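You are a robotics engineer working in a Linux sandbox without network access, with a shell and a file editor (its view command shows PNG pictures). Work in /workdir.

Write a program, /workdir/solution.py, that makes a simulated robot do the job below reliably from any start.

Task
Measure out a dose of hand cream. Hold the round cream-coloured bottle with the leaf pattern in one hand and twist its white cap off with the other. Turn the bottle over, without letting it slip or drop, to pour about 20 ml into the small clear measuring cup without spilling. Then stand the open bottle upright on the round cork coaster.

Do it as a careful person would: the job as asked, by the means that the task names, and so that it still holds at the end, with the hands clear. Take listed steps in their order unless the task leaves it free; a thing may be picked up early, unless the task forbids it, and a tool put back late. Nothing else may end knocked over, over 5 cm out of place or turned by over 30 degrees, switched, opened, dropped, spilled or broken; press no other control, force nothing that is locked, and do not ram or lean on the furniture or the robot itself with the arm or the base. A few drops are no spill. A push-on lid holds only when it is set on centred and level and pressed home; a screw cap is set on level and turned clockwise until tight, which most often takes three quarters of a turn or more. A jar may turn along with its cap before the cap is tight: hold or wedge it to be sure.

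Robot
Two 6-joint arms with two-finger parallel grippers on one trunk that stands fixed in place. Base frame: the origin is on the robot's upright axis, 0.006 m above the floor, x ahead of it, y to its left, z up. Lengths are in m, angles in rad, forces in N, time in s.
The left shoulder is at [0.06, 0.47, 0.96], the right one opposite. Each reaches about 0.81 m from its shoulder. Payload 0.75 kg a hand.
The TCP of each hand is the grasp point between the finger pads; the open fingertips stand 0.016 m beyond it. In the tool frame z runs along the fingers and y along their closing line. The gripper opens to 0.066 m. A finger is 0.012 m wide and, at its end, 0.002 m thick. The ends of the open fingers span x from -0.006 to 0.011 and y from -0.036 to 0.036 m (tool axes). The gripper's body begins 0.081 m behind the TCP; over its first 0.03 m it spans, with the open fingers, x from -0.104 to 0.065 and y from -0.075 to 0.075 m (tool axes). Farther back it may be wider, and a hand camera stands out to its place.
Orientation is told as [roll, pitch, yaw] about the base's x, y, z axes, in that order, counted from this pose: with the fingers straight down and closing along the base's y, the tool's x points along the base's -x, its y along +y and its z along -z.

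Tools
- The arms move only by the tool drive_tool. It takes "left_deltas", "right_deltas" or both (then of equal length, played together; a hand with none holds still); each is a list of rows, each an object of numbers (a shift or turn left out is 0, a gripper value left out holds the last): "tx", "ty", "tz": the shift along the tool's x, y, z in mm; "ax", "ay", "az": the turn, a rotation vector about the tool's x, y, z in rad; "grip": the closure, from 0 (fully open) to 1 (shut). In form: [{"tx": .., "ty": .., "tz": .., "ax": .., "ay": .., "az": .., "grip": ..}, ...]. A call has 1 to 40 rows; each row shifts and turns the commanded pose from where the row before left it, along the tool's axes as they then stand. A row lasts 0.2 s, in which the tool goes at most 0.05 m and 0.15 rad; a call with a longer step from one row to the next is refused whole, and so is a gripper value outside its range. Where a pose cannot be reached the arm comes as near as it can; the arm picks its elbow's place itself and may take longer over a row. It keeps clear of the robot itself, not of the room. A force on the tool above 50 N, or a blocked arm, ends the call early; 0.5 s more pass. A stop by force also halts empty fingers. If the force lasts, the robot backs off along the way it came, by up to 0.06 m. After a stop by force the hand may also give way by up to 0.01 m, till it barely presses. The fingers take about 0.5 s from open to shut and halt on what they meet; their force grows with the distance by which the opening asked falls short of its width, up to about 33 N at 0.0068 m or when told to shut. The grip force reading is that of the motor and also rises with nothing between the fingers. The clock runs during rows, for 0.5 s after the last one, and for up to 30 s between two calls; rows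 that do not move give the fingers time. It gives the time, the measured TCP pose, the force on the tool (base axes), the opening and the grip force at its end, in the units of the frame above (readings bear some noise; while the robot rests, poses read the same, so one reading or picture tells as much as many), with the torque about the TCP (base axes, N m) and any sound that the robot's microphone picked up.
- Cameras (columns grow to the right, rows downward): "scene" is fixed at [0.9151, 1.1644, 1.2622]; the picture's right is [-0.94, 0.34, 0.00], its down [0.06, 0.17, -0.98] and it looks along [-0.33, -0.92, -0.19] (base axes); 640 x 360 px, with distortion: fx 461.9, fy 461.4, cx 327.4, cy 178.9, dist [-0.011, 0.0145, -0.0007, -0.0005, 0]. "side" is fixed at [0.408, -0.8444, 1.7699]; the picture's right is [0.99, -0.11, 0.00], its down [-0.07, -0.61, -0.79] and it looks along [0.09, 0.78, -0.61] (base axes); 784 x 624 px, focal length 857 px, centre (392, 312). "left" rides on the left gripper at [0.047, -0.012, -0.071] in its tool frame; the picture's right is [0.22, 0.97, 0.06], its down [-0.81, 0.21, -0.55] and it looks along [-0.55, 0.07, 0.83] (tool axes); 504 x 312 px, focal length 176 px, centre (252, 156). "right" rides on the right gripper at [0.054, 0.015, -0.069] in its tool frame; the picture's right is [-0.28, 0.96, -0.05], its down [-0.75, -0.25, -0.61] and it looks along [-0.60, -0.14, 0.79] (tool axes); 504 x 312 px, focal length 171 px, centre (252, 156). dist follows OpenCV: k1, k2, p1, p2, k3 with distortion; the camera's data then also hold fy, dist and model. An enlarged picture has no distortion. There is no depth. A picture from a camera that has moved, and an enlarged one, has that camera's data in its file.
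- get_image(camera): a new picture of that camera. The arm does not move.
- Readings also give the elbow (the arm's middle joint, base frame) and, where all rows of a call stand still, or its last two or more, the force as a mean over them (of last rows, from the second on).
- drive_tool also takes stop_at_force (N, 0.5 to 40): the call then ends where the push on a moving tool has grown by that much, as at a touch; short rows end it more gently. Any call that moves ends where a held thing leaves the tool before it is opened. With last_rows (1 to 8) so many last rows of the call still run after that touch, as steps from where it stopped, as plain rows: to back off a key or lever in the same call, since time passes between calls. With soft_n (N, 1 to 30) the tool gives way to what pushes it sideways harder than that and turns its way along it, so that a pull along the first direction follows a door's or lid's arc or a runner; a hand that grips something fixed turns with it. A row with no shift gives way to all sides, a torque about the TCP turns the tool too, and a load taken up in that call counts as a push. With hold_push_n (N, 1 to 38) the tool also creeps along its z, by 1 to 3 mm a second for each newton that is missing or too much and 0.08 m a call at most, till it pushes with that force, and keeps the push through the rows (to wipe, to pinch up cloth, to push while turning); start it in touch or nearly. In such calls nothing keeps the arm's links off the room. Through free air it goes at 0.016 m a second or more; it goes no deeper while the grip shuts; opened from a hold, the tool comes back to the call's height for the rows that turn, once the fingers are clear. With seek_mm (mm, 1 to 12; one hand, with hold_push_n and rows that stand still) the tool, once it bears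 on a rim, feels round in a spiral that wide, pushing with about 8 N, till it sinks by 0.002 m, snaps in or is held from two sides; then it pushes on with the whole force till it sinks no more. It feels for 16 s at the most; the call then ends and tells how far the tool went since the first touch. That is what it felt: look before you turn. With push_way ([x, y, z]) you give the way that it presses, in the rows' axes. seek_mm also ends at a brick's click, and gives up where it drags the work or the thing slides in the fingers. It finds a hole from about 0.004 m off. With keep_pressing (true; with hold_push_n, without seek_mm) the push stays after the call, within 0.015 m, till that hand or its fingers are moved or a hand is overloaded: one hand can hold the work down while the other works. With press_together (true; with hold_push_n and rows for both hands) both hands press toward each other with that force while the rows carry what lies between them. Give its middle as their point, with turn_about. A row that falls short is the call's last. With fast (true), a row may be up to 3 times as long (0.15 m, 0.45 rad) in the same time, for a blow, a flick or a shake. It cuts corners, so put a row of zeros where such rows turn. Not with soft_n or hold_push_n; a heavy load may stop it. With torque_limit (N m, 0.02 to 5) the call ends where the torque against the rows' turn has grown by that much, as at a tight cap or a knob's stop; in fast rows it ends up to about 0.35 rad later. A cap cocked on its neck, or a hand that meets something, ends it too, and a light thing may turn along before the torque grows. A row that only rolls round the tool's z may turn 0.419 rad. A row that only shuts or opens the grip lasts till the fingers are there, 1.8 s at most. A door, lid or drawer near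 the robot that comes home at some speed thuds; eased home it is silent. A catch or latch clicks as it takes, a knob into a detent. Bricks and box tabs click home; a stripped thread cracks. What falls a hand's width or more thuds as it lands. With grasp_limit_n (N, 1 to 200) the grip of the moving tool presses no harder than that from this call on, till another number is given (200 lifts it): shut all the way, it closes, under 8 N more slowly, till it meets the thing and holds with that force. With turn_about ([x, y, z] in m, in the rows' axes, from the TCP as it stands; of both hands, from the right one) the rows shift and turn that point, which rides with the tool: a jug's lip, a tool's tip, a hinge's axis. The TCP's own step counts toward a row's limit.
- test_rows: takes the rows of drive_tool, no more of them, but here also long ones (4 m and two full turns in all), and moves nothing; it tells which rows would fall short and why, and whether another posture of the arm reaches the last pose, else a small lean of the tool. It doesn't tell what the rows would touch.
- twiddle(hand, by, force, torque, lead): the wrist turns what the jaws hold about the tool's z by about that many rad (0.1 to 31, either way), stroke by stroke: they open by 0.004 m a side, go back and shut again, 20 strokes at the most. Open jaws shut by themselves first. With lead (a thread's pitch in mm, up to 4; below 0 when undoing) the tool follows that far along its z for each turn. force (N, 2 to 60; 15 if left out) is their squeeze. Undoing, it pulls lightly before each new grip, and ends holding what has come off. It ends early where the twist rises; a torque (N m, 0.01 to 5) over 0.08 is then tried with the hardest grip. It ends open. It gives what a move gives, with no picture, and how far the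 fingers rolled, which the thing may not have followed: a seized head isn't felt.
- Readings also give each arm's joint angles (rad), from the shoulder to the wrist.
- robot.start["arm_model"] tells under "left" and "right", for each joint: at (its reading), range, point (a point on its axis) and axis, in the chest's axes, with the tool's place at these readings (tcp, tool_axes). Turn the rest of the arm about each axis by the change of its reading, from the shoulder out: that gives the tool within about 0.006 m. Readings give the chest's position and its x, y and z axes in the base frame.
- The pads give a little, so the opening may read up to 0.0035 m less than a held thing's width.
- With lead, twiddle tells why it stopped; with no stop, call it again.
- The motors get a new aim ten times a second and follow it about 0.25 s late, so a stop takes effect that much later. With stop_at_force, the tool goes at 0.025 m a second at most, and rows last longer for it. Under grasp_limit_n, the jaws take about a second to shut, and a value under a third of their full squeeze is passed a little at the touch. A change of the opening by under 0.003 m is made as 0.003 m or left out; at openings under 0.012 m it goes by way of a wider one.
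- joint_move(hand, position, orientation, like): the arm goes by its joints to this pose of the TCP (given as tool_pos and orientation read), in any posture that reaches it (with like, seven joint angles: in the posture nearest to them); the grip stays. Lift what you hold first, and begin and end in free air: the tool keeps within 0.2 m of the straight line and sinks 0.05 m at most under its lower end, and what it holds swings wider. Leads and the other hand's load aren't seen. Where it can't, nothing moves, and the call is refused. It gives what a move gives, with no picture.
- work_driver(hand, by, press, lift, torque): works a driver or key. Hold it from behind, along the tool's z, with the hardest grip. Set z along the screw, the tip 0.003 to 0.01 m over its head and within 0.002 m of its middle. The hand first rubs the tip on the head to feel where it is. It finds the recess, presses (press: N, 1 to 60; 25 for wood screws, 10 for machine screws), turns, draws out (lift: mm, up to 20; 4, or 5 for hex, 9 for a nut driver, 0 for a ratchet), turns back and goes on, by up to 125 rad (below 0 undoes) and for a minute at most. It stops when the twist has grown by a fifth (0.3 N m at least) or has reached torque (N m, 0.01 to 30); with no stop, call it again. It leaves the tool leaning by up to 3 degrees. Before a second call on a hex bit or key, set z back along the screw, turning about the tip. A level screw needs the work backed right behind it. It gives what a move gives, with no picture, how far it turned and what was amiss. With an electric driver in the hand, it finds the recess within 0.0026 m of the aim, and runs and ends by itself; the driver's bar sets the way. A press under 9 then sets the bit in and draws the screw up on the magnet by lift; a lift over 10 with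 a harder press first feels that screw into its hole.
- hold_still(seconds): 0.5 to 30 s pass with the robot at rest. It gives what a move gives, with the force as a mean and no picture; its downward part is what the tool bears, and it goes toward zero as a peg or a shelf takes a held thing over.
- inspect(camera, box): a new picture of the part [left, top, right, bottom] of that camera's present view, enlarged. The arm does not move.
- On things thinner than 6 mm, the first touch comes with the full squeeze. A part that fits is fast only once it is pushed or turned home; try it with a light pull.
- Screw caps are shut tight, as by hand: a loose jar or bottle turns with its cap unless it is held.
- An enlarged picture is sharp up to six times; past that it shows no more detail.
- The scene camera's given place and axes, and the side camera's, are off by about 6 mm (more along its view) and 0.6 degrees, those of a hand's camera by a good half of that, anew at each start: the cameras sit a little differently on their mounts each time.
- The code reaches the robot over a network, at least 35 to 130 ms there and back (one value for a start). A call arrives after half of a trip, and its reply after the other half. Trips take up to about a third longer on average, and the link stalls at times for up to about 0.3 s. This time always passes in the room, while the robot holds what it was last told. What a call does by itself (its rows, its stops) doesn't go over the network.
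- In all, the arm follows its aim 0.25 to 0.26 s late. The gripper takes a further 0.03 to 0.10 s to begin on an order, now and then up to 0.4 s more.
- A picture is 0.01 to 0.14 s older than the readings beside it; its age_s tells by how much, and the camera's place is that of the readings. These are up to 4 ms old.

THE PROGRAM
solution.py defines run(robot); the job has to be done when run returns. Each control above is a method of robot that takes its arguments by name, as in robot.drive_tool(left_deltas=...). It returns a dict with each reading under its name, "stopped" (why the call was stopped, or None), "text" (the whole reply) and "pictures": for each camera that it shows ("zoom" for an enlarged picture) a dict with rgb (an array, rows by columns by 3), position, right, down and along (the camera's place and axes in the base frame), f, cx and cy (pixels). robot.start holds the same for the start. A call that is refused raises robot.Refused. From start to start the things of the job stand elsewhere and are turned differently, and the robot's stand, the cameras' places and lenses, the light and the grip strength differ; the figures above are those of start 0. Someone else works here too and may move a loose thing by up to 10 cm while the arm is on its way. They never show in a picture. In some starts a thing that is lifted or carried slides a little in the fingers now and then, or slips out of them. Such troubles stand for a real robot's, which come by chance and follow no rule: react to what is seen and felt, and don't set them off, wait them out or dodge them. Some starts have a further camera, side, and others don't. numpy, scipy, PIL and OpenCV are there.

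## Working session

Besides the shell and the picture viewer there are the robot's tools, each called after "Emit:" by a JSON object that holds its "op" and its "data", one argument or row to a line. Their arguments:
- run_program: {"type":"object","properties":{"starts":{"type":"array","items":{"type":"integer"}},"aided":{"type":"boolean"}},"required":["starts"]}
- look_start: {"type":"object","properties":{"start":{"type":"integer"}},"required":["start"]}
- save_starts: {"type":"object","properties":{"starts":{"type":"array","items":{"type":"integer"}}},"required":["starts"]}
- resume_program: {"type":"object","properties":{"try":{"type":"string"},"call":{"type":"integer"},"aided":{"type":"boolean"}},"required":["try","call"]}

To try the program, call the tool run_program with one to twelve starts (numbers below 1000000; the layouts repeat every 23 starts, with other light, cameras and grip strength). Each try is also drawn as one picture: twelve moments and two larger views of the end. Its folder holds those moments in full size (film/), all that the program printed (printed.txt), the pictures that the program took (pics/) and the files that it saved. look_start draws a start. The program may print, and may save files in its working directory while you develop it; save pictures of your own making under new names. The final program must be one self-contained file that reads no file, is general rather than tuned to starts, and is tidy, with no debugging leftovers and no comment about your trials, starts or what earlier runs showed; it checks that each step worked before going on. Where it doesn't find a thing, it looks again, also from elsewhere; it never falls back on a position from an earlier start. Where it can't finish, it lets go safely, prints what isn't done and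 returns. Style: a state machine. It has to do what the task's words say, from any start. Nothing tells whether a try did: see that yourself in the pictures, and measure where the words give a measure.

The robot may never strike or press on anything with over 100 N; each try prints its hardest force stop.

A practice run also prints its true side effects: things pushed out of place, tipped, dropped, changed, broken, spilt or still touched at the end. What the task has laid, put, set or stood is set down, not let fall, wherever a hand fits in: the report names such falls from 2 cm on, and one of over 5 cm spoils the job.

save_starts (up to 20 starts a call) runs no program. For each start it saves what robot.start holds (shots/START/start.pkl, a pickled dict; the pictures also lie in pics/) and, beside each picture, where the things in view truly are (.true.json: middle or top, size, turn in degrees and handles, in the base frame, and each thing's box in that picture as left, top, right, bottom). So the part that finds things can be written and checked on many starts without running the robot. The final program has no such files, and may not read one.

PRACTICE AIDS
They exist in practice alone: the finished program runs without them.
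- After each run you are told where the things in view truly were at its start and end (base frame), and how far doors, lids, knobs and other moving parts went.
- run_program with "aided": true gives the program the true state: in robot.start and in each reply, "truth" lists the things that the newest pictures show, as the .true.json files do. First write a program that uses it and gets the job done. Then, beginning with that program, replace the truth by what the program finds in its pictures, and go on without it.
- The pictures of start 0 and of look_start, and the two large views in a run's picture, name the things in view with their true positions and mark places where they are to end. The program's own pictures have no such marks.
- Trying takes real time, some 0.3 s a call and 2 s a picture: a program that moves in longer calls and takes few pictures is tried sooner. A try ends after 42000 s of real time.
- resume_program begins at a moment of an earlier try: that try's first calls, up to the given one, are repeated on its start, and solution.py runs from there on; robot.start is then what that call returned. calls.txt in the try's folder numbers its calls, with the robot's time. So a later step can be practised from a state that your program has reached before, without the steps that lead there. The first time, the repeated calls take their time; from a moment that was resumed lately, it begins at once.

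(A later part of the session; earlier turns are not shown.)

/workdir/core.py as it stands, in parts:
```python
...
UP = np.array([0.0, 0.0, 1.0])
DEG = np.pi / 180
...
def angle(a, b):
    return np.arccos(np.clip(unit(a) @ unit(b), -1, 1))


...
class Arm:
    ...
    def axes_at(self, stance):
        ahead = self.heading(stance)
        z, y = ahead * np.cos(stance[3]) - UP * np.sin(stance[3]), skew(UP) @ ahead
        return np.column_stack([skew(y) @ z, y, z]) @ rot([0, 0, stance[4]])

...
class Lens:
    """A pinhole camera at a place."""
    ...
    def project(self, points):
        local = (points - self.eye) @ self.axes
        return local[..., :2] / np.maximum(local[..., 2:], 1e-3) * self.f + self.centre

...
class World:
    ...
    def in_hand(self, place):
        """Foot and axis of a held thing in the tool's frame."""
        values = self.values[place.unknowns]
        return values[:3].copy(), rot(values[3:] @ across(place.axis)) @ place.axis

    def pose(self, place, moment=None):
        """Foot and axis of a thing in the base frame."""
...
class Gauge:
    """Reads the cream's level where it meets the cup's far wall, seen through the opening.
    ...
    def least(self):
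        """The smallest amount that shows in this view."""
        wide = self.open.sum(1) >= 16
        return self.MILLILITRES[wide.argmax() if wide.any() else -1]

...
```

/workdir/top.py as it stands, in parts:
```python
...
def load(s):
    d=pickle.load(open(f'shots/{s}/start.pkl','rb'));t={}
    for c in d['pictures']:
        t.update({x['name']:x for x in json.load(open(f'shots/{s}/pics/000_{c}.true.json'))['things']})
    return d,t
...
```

View /workdir/v/a.png

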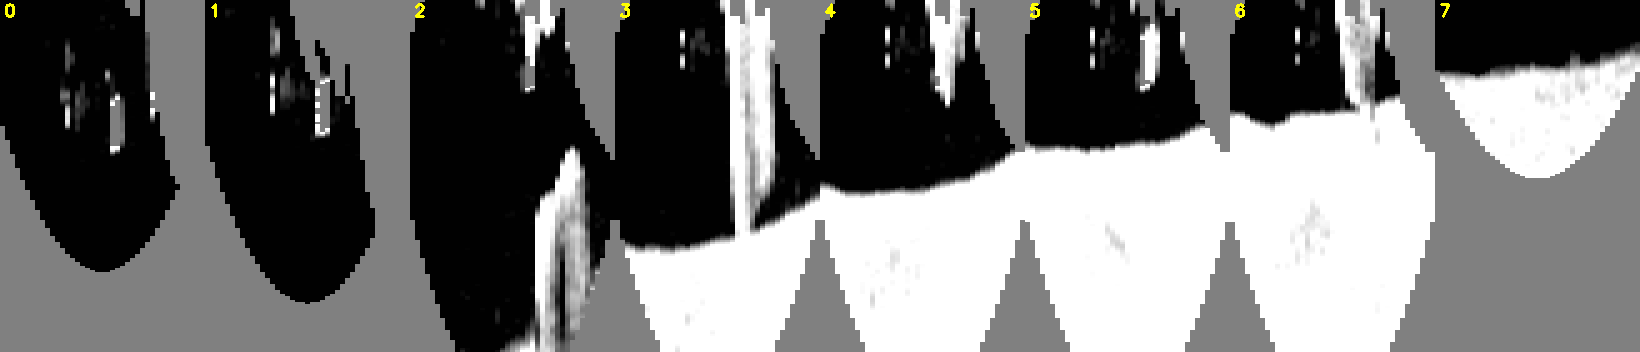

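```bash
cd /workdir && cat > t14.py <<'E'
import pickle,os,numpy as np,cv2,time
from core import *
(rig,th,held,vs),n=pickle.load(open('runs/015_start1/poured.pkl','rb'));W=rig.world;p=rig.arms['right']
C=W.pose(th['cup'][1])[0];f,u=W.in_hand(held);print(f,u,W.mounts['right'][0],W.values[W.mount_errors['right']])
def vis(c,pit,t,h):
    rs=np.arange(30,170.,5)*DEG;roll=np.interp(t*DEG,[angle(p.axes_at(np.r_[C,pit*DEG,r])@u,UP) for r in rs],rs)
    R=p.axes_at(np.r_[C,pit*DEG,roll]);tcp=C+UP*h-R@(f+u*.167)
    L=Lens(rig.pictures['right'],tcp+R@c,R@W.mounts['right'][1]);L.f=208
    g=Gauge(L,C,(tcp+R@f,R@u));a=g.least()
    e=L.project(tcp+np.array([[-.001,.0285,.0165],[-.0071,.0302,-.0008]])*[1,-1,1]@R.T);d=e[1]-e[0]
    side=lambda x:(x[...,0]-e[0,0])*d[1]-(x[...,1]-e[0,1])*d[0]
    g.open&=side(g.pixels)*side(L.project(tcp))>0
    return '%2.0f(%2d)'%(g.least(),g.open[60].sum())
for c in([.052,.004,-.071],[.052,.013,-.071],[.052,.021,-.071]):
  print(c)
  for pit in(10,22,32):
    print(' pitch',pit,' | '.join(f'{t}: '+' '.join(vis(np.array(c),pit,t,h) for h in(.085,.095,.105,.115)) for t in(88,96,104,110)))
E
python3 t14.py
```

```text
[ 0.08526433 -0.00140572  0.01471313] [-9.88095898e-01 -7.15494797e-04 -1.53837525e-01] [ 0.04612551  0.00999067 -0.06754838] [-0.00310145  0.00110286 -0.00597575 -0.00687786  0.000975    0.00247796]
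[0.052, 0.004, -0.071]
 pitch 10 88: 35( 0) 31( 0) 27( 0) 34( 0) | 96: 27( 0) 24( 0) 20( 0) 24( 0) | 104: 19( 0) 16(11) 13(19) 11(24) | 110: 13(19) 10(25)  7(29)  4(33)
 pitch 22 88: 31( 0) 24( 0) 21( 0) 22( 0) | 96: 20( 0) 17( 5) 14(17) 12(21) | 104: 12(20)  9(27)  6(31)  3(33) | 110:  6(25)  3(32)  0(37)  0(39)
 pitch 32 88: 33( 0) 30( 0) 24( 7) 15(15) | 96: 24( 7) 20(11) 13(16)  6(21) | 104: 14(16)  8(18)  2(21)  0(23) | 110:  5(20)  0(22)  0(23)  0(24)
[0.052, 0.013, -0.071]
 pitch 10 88: 31( 0) 28( 0) 24( 0) 22( 0) | 96: 24( 0) 20( 0) 17( 7) 14(17) | 104: 16(11) 12(21)  9(25)  6(29) | 110: 10(25)  6(29)  4(33)  1(35)
 pitch 22 88: 32( 0) 26( 0) 18( 0) 15(15) | 96: 22( 5) 15(14) 11(20)  8(29) | 104: 10(18)  6(22)  3(26)  0(31) | 110:  2(23)  0(25)  0(28)  0(32)
 pitch 32 88: 34( 0) 33( 0) 40( 5) 29(11) | 96: 25( 8) 24( 9) 22(12) 17(14) | 104: 15(15) 13(16) 11(16)  6(18) | 110:  6(20)  5(19)  3(19)  0(18)
[0.052, 0.021, -0.071]
 pitch 10 88: 29( 0) 24( 0) 21( 0) 18( 0) | 96: 20( 0) 17( 3) 14(17) 11(23) | 104: 12(21)  9(25)  6(29)  4(33) | 110:  6(31)  3(33)  1(35)  0(39)
 pitch 22 88: 31( 0) 28( 0) 23( 9) 12(16) | 96: 22( 9) 17(13) 12(17)  5(21) | 104: 10(18)  5(20)  0(22)  0(25) | 110:  1(23)  0(24)  0(25)  0(26)
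 pitch 32 88: 36( 0) 48( 0) 52( 2) 52( 5) | 96: 27( 7) 32( 8) 43( 8) 52(11) | 104: 15(14) 18(14) 26(14) 35(14) | 110:  6(15)  7(17) 13(16) 21(15)
```

```bash
cd /workdir && ls && wc -l src/* && cat src/a_geometry.py src/b_arm.py
```

```text
__pycache__
core.py
dbg.py
mont.py
pics
runs
sd.py
shots
showlog.py
solution.py
sp.py
src
start0
t10.py
t11.py
t12.py
t13.py
t14.py
t2.py
t3.py
t4.py
t5.py
t6.py
t7.py
t8.py
t9.py
tab.py
top.py
v
vis.py
xl.py
  112 src/a_geometry.py
   92 src/b_arm.py
  150 src/c_view.py
  164 src/d_world.py
  151 src/e_rig.py
   56 src/f_gauge.py
  725 total
import cv2
import numpy as np
from scipy.spatial.transform import Rotation

UP = np.array([0.0, 0.0, 1.0])
DEG = np.pi / 180
HANDS = ("left", "right")


class Trouble(Exception):
    """A step did not work and cannot be mended."""


# ---------------------------------------------------------------------------- geometry

def norm(v):
    return np.linalg.norm(v, axis=-1)


def unit(v):
    return v / (np.linalg.norm(v, axis=-1, keepdims=True) + 1e-12)


def rot(v):
    return cv2.Rodrigues(np.asarray(v, float))[0]


def skew(v):
    return np.array([[0, -v[2], v[1]], [v[2], 0, -v[0]], [-v[1], v[0], 0]])


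def angle(a, b):
    return np.arccos(np.clip(unit(a) @ unit(b), -1, 1))


def across(axis):
    """Two unit vectors at right angles to the axis and to each other."""
    first = unit(skew(axis) @ np.eye(3)[np.argmin(np.abs(axis))])
    return np.array([first, skew(axis) @ first])


class Shape:
    """A solid of revolution, given as (radius, height) pairs in mm from its foot up."""

    def __init__(self, kind, profile_mm, step=0.003):
        self.kind, self.step = kind, step
        self.profile = np.array(profile_mm, float) / 1000
        self.radius, self.height = self.profile[:, 0].max(), self.profile[-1, 1]

    def outline(self, eye, foot, axis):
        """Points and outward normals of the silhouette as seen from the eye."""
        rise = (eye - foot) @ axis
        toward = eye - foot - rise * axis
        away, toward = norm(toward) + 1e-9, unit(toward)
        closed = np.vstack([[0, 0], self.profile, [0, self.height]])
        out_r, out_h = (unit(np.diff(closed, axis=0))[:, ::-1] * [1, -1]).T
        cos = (out_r * closed[:-1, 0] + out_h * (closed[:-1, 1] - rise)) / (out_r * away + 1e-12)
        grazing = np.arccos(np.clip(cos, -1, 1))
        path = np.column_stack([np.repeat(self.profile, 2, 0), np.repeat(grazing, 2)[1:-1]])
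        legs = np.diff(path, axis=0)
        length = np.hypot(norm(legs[:, :2]), legs[:, 2] * path[:-1, 0])
        length[1::2] *= np.abs(cos[1:-1]) < 1
        run = np.r_[0, np.cumsum(length)]
        count = max(4, int(run[-1] / self.step))
        at = (np.arange(count) + 0.5) / count * run[-1]
        leg = np.searchsorted(run, at) - 1
        half = path[leg] + legs[leg] * ((at - run[leg]) / length[leg])[:, None]
        r, h, turn = np.vstack([half, half[::-1] * [1, 1, -1]]).T
        spoke = np.outer(np.cos(turn), toward) + np.outer(np.sin(turn), skew(axis) @ toward)
        points = foot + spoke * r[:, None] + np.outer(h, axis)
        rays = unit(points - eye)
        normals = unit(np.cross(spoke @ skew(axis), rays))
        core = foot + np.outer(np.clip(h, 0.002, self.height - 0.002), axis)
        normals *= np.sign(np.sum(normals * (points - core), 1))[:, None]
        depths = 0.008 * np.sinh(np.linspace(-3.7, 3.7, 41))
        beside = (points + 0.0007 * normals)[:, None] + rays[:, None] * depths[:, None]
        free = ~self.contains(beside, foot, axis).any(1)
        return points[free], normals[free]

    def contains(self, points, foot, axis, margin=0.0):
        h = (points - foot) @ axis
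        r = norm(points - foot - h[..., None] * axis)
        return r < np.interp(h, self.profile[:, 1], self.profile[:, 0] + margin, left=0, right=0)


class Fingertip:
    """The three edges that outline an open finger's end in its hand's camera."""
    kind, radius, height = "finger", 0.012, 0.0
    EDGES_MM = (((12.8, 8.8, -1.8), (9.0, 1.2, 16.5), (1, 0, 0)),
                ((9.0, 0.1, 16.5), (-1.0, 0.0, 16.5), (0, -1, 1)),
                ((-1.0, 0.0, 16.5), (-7.1, 1.7, -0.8), (-1, -1, 0)))

    def __init__(self, side, tool_axes):
        self.to_base = tool_axes * [1, side, 1]

    def outline(self, eye, foot, axis):
        points, normals = [], []
        for start, end, outward in np.array(self.EDGES_MM) @ self.to_base.T / 1000:
            edge = foot + np.linspace(start, end, 18)[2:-2]
            normal = unit(np.cross(end - start, edge - eye))
            points.append(edge)
            normals.append(normal * np.sign(normal @ outward)[:, None])
        return np.vstack(points), np.vstack(normals)


BODY_MM = [(27.4, 0), (29.6, 1.3), (30, 3.5), (30, 32.7), (30.3, 33.7), (30.3, 100), (29.2, 107),
           (27.2, 112), (13.1, 135.7), (12, 139.4), (12, 149.5), (15, 149.8)]
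CAPPED = Shape("bottle", BODY_MM + [(15, 168.8), (14.5, 170.1)])
OPENED = Shape("bottle", BODY_MM + [(15, 151.5), (12, 152), (12, 167)])
CAP = Shape("bottle", [(15, 0), (15, 14.7), (14.5, 16)], 0.0015)
CUP = Shape("cup", [(16.9, 0), (18.2, 1.6), (24.05, 54.6)], 0.002)
COASTER = Shape("coaster", [(46.1, 0), (46.2, 3.3), (45.7, 4.8)])


# ---------------------------------------------------------------------------- arms

class Arm:
    """An arm as its motors read it.

    A stance is (x, y, z, pitch, roll): the fingers point away from the shoulder, in the arm's
    upright plane, pitched down from level and rolled about themselves. Round things need no more,
    and the wrist may pass through straight without flipping.
    """
    JOINTS = [0, 1, 3, 4, 5, 6]

    def __init__(self, name, start):
        model = start["arm_model"][name]
        chest = np.array(start["chest position"])
        self.name = name
        self.at, self.limits, self.points, self.axes = (
            np.array(model[key], float)[self.JOINTS] for key in ("at", "range", "point", "axis"))
        self.points, self.axes = self.points + chest, unit(self.axes)
        self.tcp = model["tcp"] + chest
        self.tool_axes = Rotation.from_matrix(np.array(model["tool_axes"]).T).as_matrix()
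        self.shoulder = self.points[1]
        links = np.diff([self.shoulder, self.points[2], self.points[4], self.tcp], axis=0)
        self.lengths = norm(links)
        self.mirror = np.sign(self.axes[0, 2])
        outward = np.cross(self.axes[1], UP)
        self.zero = self.at[[1, 2, 4]] - np.diff(np.r_[0, np.arctan2(links @ outward, links[:, 2])])
        self.zero = (self.zero + np.pi) % (2 * np.pi) - np.pi
        self.read(start)
        self.aim = self.stance()
        self.loaded = False

    def chain(self, joints):
        """Points and axes of the joints, and the tool's place and axes."""
        turn, shift, points, axes = np.eye(3), np.zeros(3), [], []
        for point, axis, change in zip(self.points, self.axes, joints - self.at):
            points.append(turn @ point + shift)
            axes.append(turn @ axis)
            step = rot(axes[-1] * change)
            turn, shift = step @ turn, step @ (shift - points[-1]) + points[-1]
        return np.array(points), np.array(axes), turn @ self.tcp + shift, turn @ self.tool_axes

    def read(self, reply):
        self.joints = np.array(reply[self.name + "_joint angles"])[self.JOINTS]
        self.width = reply[self.name + "_gripper_width"]
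        self.force = np.array(reply.get(self.name + "_mean force", reply[self.name + "_contact_force"]))
        tool_axes = Rotation.from_euler("xyz", reply[self.name + "_orientation"]).as_matrix()
        self.sharpen(np.array(reply[self.name + "_tool_pos"]), tool_axes * [-1, 1, -1])

    def sharpen(self, position, tool_axes):
        """Refines the coarsely rounded joint angles by the tool's pose."""
        points, axes, tcp, now = self.chain(self.joints)
        slope = np.vstack([np.cross(axes, tcp - points).T * 10, axes.T * 2, np.eye(6) * 0.3])
        miss = np.r_[(position - tcp) * 10, Rotation.from_matrix(tool_axes @ now.T).as_rotvec() * 2]
        self.joints = self.joints + np.linalg.lstsq(slope, np.r_[miss, np.zeros(6)], rcond=None)[0]

    def heading(self, point):
        """The level direction from the shoulder to a point."""
        return unit(np.r_[point[:2] - self.shoulder[:2], 0])

    def distance(self, point):
        return norm(point[:2] - self.shoulder[:2])

    def axes_at(self, stance):
        ahead = self.heading(stance)
        z, y = ahead * np.cos(stance[3]) - UP * np.sin(stance[3]), skew(UP) @ ahead
        return np.column_stack([skew(y) @ z, y, z]) @ rot([0, 0, stance[4]])

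    def stance(self):
        """The stance nearest to the present readings."""
        _, _, tcp, tool_axes = self.chain(self.joints)
        pitch = np.arctan2(-tool_axes[2, 2], tool_axes[:, 2] @ self.heading(tcp))
        rolled = self.axes_at(np.r_[tcp, pitch, 0]).T @ tool_axes
        return np.r_[tcp, pitch, np.arctan2(rolled[1, 0], rolled[0, 0])]

    def joints_at(self, stance):
        upper, fore, hand = self.lengths
        out = self.distance(stance) - hand * np.cos(stance[3])
        up = stance[2] - self.shoulder[2] + hand * np.sin(stance[3])
        cos = (out ** 2 + up ** 2 - upper ** 2 - fore ** 2) / (2 * upper * fore)
        bend = np.arccos(np.clip(cos, -1, 1))
        lean = np.arctan2(out, up) - np.arctan2(fore * np.sin(bend), upper + fore * np.cos(bend))
        shoulder, elbow, wrist = self.zero + [lean, bend, np.pi / 2 + stance[3] - lean - bend]
        ahead = self.heading(stance)
        swing = np.arctan2(ahead[1], ahead[0])
        return np.array([swing * self.mirror, shoulder, elbow, 0, wrist, stance[4] * self.mirror])

    def reaches(self, stance, slack=0.04):
        joints = self.joints_at(stance)
        inside = (joints > self.limits[:, 0] + slack) & (joints < self.limits[:, 1] - slack)
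        return inside.all() and joints[2] - self.zero[1] > 0.12 + 2 * slack
```

```bash
cd /workdir && cat src/c_view.py src/d_world.py
```

```text
# ---------------------------------------------------------------------------- pictures

def picture_pose(picture):
    axes = np.column_stack([picture["right"], picture["down"], picture["along"]])
    return np.array(picture["position"], float), Rotation.from_matrix(axes).as_matrix()


class Lens:
    """A pinhole camera at a place."""

    def __init__(self, picture, eye, axes):
        self.eye, self.axes, self.f = eye, axes, float(picture["f"])
        self.centre = np.array([picture["cx"], picture["cy"]], float) - 0.5
        self.size = np.array(picture["rgb"].shape[1::-1])

    def project(self, points):
        local = (points - self.eye) @ self.axes
        return local[..., :2] / np.maximum(local[..., 2:], 1e-3) * self.f + self.centre

    def ray(self, pixels):
        flat = (np.asarray(pixels) - self.centre) / self.f
        return unit(np.concatenate([flat, np.ones_like(flat[..., :1])], -1) @ self.axes.T)

    def inside(self, pixels, margin=3):
        return ((pixels >= margin) & (pixels <= self.size - 1 - margin)).all(-1)

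    def pixels_per_metre(self, point):
        return self.f / max((point - self.eye) @ self.axes[:, 2], 0.04)

    def contour(self, shape, foot, axis):
        """The silhouette's points, their pixels and their normals in the picture."""
        points, normals = shape.outline(self.eye, foot, axis)
        return points, self.project(points), unit((normals @ self.axes)[:, :2])


class Match:
    """A shape's outline laid on a picture."""

    def __init__(self, view, shape, foot, axis, share=0.0, seen=0.0, evidence=None):
        self.view, self.shape, self.foot, self.axis = view, shape, foot, axis
        self.share = share        # part of the outline in view that lies on edges
        self.seen = seen          # part of the whole outline that does
        self.evidence = evidence  # what the edges say about shift, turn and size


class View(Lens):
    """A picture, with the means to find outlines in it."""

    def __init__(self, picture, eye, axes, camera=None, moment=None):
        super().__init__(picture, eye, axes)
        self.camera, self.moment = camera, moment
        self.rgb = np.ascontiguousarray(picture["rgb"])
        if "dist" in picture:
            ideal = np.array([[self.f, 0, self.centre[0]], [0, self.f, self.centre[1]], [0, 0, 1]])
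            real = ideal.copy()
            real[1, 1] = picture["fy"]
            self.rgb = cv2.undistort(self.rgb, real, np.array(picture["dist"], float), None, ideal)
        lab = cv2.cvtColor(self.rgb.astype("f4") / 255, cv2.COLOR_RGB2Lab)
        self.lab = cv2.GaussianBlur(lab, (0, 0), 0.8) * np.float32([1, 1.5, 1.5])

    @staticmethod
    def sample(image, pixels):
        grid = np.asarray(pixels, "f4").reshape(-1, pixels.shape[-2], 2)
        values = cv2.remap(image, grid, None, cv2.INTER_LINEAR, borderMode=cv2.BORDER_REPLICATE)
        return values.reshape(pixels.shape[:-1] + image.shape[2:])

    def edges(self, pixels, normals, spread):
        """How far along each normal the likeliest edge lies, and a weight for it."""
        steps = np.arange(-int(2 * spread) - 3, int(2 * spread) + 4.0)
        lines = pixels[:, None] + steps[:, None] * normals[:, None]
        sideways = (normals[:, ::-1] * [1, -1])[:, None]
        colour = np.mean([self.sample(self.lab, lines + s * sideways) for s in (-1.5, 0, 1.5)], 0)
        change = norm(colour[:, 2:] - colour[:, :-2])
        before, here, after, steps = change[:, :-2], change[:, 1:-1], change[:, 2:], steps[2:-2]
        peak = (here >= after) & (here > before) & (here > 2)
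        merit = peak * here / (here + 8) * np.exp(-0.5 * (steps / spread) ** 2)
        best = np.arange(len(pixels)), merit.argmax(1)
        bend = np.minimum((before - 2 * here + after)[best], -1e-6)
        offset = steps[best[1]] + peak[best] * 0.5 * (before - after)[best] / bend
        return offset, (peak * here / (here + 4))[best]

    def grain(self, shrink=1.0, blur=0.9):
        """Edge direction at each pixel as (cos, sin) of twice its angle, faded where edges are weak."""
        small = cv2.resize(self.lab, None, fx=shrink, fy=shrink, interpolation=cv2.INTER_AREA)
        small = cv2.GaussianBlur(small, (0, 0), blur)
        dx, dy = cv2.Sobel(small, -1, 1, 0) / 4, cv2.Sobel(small, -1, 0, 1) / 4
        xx, yy, xy = (dx * dx).sum(-1), (dy * dy).sum(-1), (dx * dy).sum(-1)
        return np.dstack([xx - yy, 2 * xy]) / (xx + yy + 16)[..., None]

    def search(self, shape, foot, axis, reach, turn=0.0, scale=0.0):
        """Slides the outline over the picture, by up to `reach` metres, to where it fits best."""
        middle = foot + axis * shape.height / 2
        extent = np.ptp(np.clip(self.contour(shape, foot, axis)[1], 0, self.size), axis=0).max()
        shrink = min(1.0, (110 if shape.height > 0.1 else 50) / max(extent, 1))
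        span = int(reach * self.pixels_per_metre(middle) * shrink) + 1
        grain = np.pad(self.grain(shrink), ((2 * span, 2 * span), (2 * span, 2 * span), (0, 0)))
        cos, sin = grain[..., 0].copy(), grain[..., 1].copy()
        far = np.add.outer(*[np.linspace(-1, 1, 2 * span + 1, dtype="f4") ** 2] * 2)
        found = []
        for twist in np.linspace(-turn, turn, 2 * round(turn / 0.05) + 1) * (turn > 0.025):
            for stretch in 1 + np.linspace(-scale, scale, 2 * round(scale / 0.06) + 1) * (scale > 0.03):
                tilted = rot(unit(middle - self.eye) * twist) @ axis
                centre = self.eye + (middle - self.eye) * stretch
                base = centre - tilted * shape.height / 2
                _, pixels, normals = self.contour(shape, base, tilted)
                corners = np.round((pixels + 0.5) * shrink - 0.5).astype(int) + span
                score = np.zeros_like(far)
                for (x, y), (nx, ny) in zip(corners, normals.astype("f4")):
                    window = np.s_[max(y, 0):max(y + len(far), 0), max(x, 0):max(x + len(far), 0)]
                    if cos[window].shape == far.shape:
                        score += cos[window] * (nx * nx - ny * ny) + sin[window] * (2 * nx * ny)
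                score = score / len(pixels) - 0.04 * far
                y, x = np.unravel_index(score.argmax(), score.shape)
                slide = self.axes[:, :2] @ [x - span, y - span] / shrink / self.pixels_per_metre(centre)
                found.append((score[y, x], base + slide, tilted))
        return max(found, key=lambda entry: entry[0])[1:]

    def fit(self, shape, foot, axis, tilt=0.05, capture=0.003):
        """Draws the outline onto the edges that lie within about `capture` metres of it."""
        first_foot, first_axis = foot, axis
        scale = self.pixels_per_metre(foot + axis * shape.height / 2)
        stiffness = np.diag([0.02 ** -2] * 3 + [tilt ** -2] * 2)
        for spread in np.geomspace(max(capture * scale, 2.5), max(0.0005 * scale, 1.2), 7):
            points, pixels, normals = self.contour(shape, foot, axis)
            shown = self.inside(pixels)
            if shown.sum() < 8:
                return Match(self, shape, foot, axis)
            points, pixels, normals = points[shown], pixels[shown], normals[shown]
            offset, weight = self.edges(pixels, normals, spread)
            local, sideways = (points - self.eye) @ self.axes, across(axis)
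            pull = np.column_stack([normals, -np.sum(normals * local[:, :2], 1) / local[:, 2]])
            pull = pull * (self.f / local[:, 2:]) @ self.axes.T
            levers = points - foot
            slope = np.column_stack([pull, np.cross(levers, pull) @ sideways.T])
            back = stiffness @ np.r_[first_foot - foot, sideways @ skew(axis) @ first_axis]
            step = np.zeros(5)
            for _ in range(4):
                trust = weight / (1 + ((offset - slope @ step) / (0.6 * spread)) ** 2) ** 2
                weighted = slope.T * trust / spread ** 2
                step = np.linalg.solve(weighted @ slope + stiffness, weighted @ offset + back)
            foot, axis = foot + step[:3], rot(step[3:] @ sideways) @ axis
        left = offset - slope @ step
        good = (weight > 0) & (np.abs(left) < 0.8 * spread)
        rows = np.column_stack([pull @ self.axes, np.cross(levers, pull) @ self.axes,
                                np.sum(levers * pull, 1), -left])
        noise = np.hypot(0.15, 0.00012 * scale) * np.sqrt(len(shown))
        evidence = np.linalg.qr(rows * (np.sqrt(trust) * good)[:, None] / noise, mode="r")[:7]
        return Match(self, shape, foot, axis, good.mean(), good.sum() / len(shown), evidence)


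# ---------------------------------------------------------------------------- calibration

class Place:
    """Where a thing is for a while: standing on the sideboard, or fixed in a hand."""

    def __init__(self, unknowns, hand=None, axis=UP, raised=0.0):
        self.unknowns, self.hand, self.axis, self.raised = unknowns, hand, axis, raised


class World:
    """One least-squares estimate of the arms' and cameras' errors and of the things' places.

    Every sighting adds to it. Poses come with their twist (shift at the origin, then turn) for a
    change of each unknown. A moment holds each arm's joint readings and whether it bears the bottle.
    """

    def __init__(self, arms, pictures):
        self.arms, self.sightings = arms, []
        self.values, self.priors, self.spreads = np.zeros(0), np.zeros(0), np.zeros(0)
        self.covariance = np.zeros((0, 0))
        self.offsets = {h: self.add(0, np.array([0.7, 0.7, 0.7, 2.5, 1.5, 2.5]) * DEG) for h in HANDS}
        self.bases = {h: self.add(0, [0.004] * 3) for h in HANDS}
        self.flexes = {h: self.add(0, np.array([0.06, 0.08, 0.3]) * DEG) for h in HANDS}
        self.sizes = {kind: self.add(0, [0.015]) for kind in ("bottle", "cup", "coaster")}
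        self.sizes["finger"] = self.add(0, [1e-4])
        self.top = self.add(arms["left"].shoulder[2] - 0.08, [0.02])
        self.mounts, self.mount_errors = {}, {}
        for name, picture in pictures.items():
            eye, axes = picture_pose(picture)
            if name in HANDS:
                _, _, tcp, tool_axes = arms[name].chain(arms[name].joints)
                self.mounts[name] = tool_axes.T @ (eye - tcp), tool_axes.T @ axes
                self.mount_errors[name] = self.add(0, [0.003, 0.003, 0.005] + [0.3 * DEG] * 3)
            else:
                self.mounts[name] = eye, axes
                self.mount_errors[name] = self.add(0, [0.005, 0.005, 0.009] + [0.45 * DEG] * 3)

    def add(self, value, spread):
        """New unknowns with their prior; returns their slice."""
        first, value = len(self.values), value + np.zeros(len(spread))
        self.values, self.priors = np.r_[self.values, value], np.r_[self.priors, value]
        self.spreads = np.r_[self.spreads, spread]
        self.covariance = np.pad(self.covariance, (0, len(spread)))
        self.covariance[first:, first:] = np.diag(np.square(spread))
        return slice(first, len(self.values))

    def standing(self, foot, spread=0.1, raised=0.0):
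        return Place(self.add(foot[:2], [spread] * 2), raised=raised)

    def held(self, hand, foot, axis, spread=0.005, tilt=0.08):
        """A place in a hand; foot and axis are in the tool's frame."""
        return Place(self.add(np.r_[foot, 0, 0], np.r_[np.ones(3) * spread, tilt, tilt]), hand, axis)

    @property
    def table(self):
        return self.values[self.top][0]

    def now(self):
        return {name: (arm.joints, arm.loaded) for name, arm in self.arms.items()}

    def tool(self, hand, moment=None):
        """The true place and axes of a tool."""
        joints, loaded = (moment or self.now())[hand]
        arm, bending = self.arms[hand], [1, 2, 4]
        points, axes, tcp, _ = arm.chain(joints)
        masses = np.array([0.8, 0.7, 0.8, 0.25 * loaded])
        centres = np.array([points[1] + points[2], points[2] + points[4], points[4] + tcp, 2 * tcp]) / 2
        torques = np.array([9.8 * axes[j] @ skew(UP) @ (masses[k:] @ (centres[k:] - points[j]))
                            for k, j in enumerate(bending)])
        joints = joints + self.values[self.offsets[hand]]
        joints[bending] += self.values[self.flexes[hand]] * torques
        points, axes, tcp, tool_axes = arm.chain(joints)
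        shift = self.values[self.bases[hand]]
        screws = np.hstack([np.cross(points + shift, axes), axes]).T
        twist = np.zeros((6, len(self.values)))
        twist[:, self.offsets[hand]] = screws
        twist[:, self.flexes[hand]] = screws[:, bending] * torques
        twist[:3, self.bases[hand]] = np.eye(3)
        return tcp + shift, tool_axes, twist

    def camera(self, name, moment=None):
        (eye, axes), error = self.mounts[name], self.values[self.mount_errors[name]]
        eye, axes = eye + axes @ error[:3], axes @ rot(error[3:])
        twist = np.zeros((6, len(self.values)))
        if name in HANDS:
            tcp, tool_axes, twist = self.tool(name, moment)
            eye, axes = tcp + tool_axes @ eye, tool_axes @ axes
        twist[:, self.mount_errors[name]] = np.block([[axes, skew(eye) @ axes], [0 * axes, axes]])
        return eye, axes, twist

    def in_hand(self, place):
        """Foot and axis of a held thing in the tool's frame."""
        values = self.values[place.unknowns]
        return values[:3].copy(), rot(values[3:] @ across(place.axis)) @ place.axis

    def pose(self, place, moment=None):
        """Foot and axis of a thing in the base frame."""
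        if place.hand is None:
            twist = np.zeros((6, len(self.values)))
            twist[:2, place.unknowns], twist[2, self.top] = np.eye(2), 1
            return np.r_[self.values[place.unknowns], self.table + place.raised], place.axis, twist
        tcp, tool_axes, twist = self.tool(place.hand, moment)
        foot, axis = self.in_hand(place)
        foot, sideways = tcp + tool_axes @ foot, tool_axes @ across(place.axis).T
        twist[:, place.unknowns] = np.block([[tool_axes, skew(foot) @ sideways],
                                             [0 * tool_axes, sideways]])
        return foot, tool_axes @ axis, twist

    def expected(self, camera, place, moment):
        """Foot and axis in a camera's frame, and their slope."""
        eye, axes, camera_twist = self.camera(camera, moment)
        foot, axis, twist = self.pose(place, moment)
        shift, turn = np.split(twist - camera_twist, 2)
        slope = np.vstack([axes.T @ (shift - skew(foot) @ turn), axes.T @ turn])
        return axes.T @ (foot - eye), axes.T @ axis, slope

    def doubt(self, camera, place):
        """How unsure a thing's look from a camera is: sideways, in depth and in turn."""
        slope = self.expected(camera, place, None)[2]
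        spread = np.sqrt(np.sum(slope @ self.covariance * slope, 1))
        return spread[:2].max(), spread[2], spread[3:].max()

    def misfit(self, sighting):
        """A sighting's residuals in standard deviations, and their slope."""
        camera, moment, place, kind, seen_foot, seen_axis, evidence = sighting
        foot, axis, slope = self.expected(camera, place, moment)
        size = np.zeros(len(self.values))
        size[self.sizes[kind]] = 1
        miss = evidence @ np.r_[foot - seen_foot, skew(seen_axis) @ axis, size @ self.values, 1]
        slope = evidence[:, :7] @ np.vstack([slope, size])
        play = np.hstack([slope[:, self.offsets[h]] * [4, 5, 5, 12, 12, 12] for h in HANDS]) * 1e-4
        whiten = np.linalg.inv(np.linalg.cholesky(np.eye(len(miss)) + play @ play.T))
        return whiten @ miss, whiten @ slope

    @staticmethod
    def sighting(match, place):
        view = match.view
        return (view.camera, view.moment, place, match.shape.kind,
                (match.foot - view.eye) @ view.axes, match.axis @ view.axes, match.evidence)

    def surprise(self, match, place):
        """By how many standard deviations a match is at odds with what is known."""
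        miss, slope = self.misfit(self.sighting(match, place))
        spread = np.eye(len(miss)) + slope @ self.covariance @ slope.T
        return np.sqrt(miss @ np.linalg.solve(spread, miss))

    def learn(self, match, place):
        self.sightings.append(self.sighting(match, place))
        for sweep in range(8):
            normal = np.diag(self.spreads ** -2)
            pull = (self.priors - self.values) / self.spreads ** 2
            for sighting in self.sightings:
                miss, slope = self.misfit(sighting)
                newest = sweep < 2 and sighting is self.sightings[-1]
                trust = 1.0 if newest else 1 / (1 + miss @ miss / 20)
                normal += trust * slope.T @ slope
                pull -= trust * slope.T @ miss
            self.covariance = np.linalg.inv(normal)
            step = self.covariance @ pull
            self.values = self.values + step
            if sweep >= 2 and step @ pull < 0.3:
                break
```

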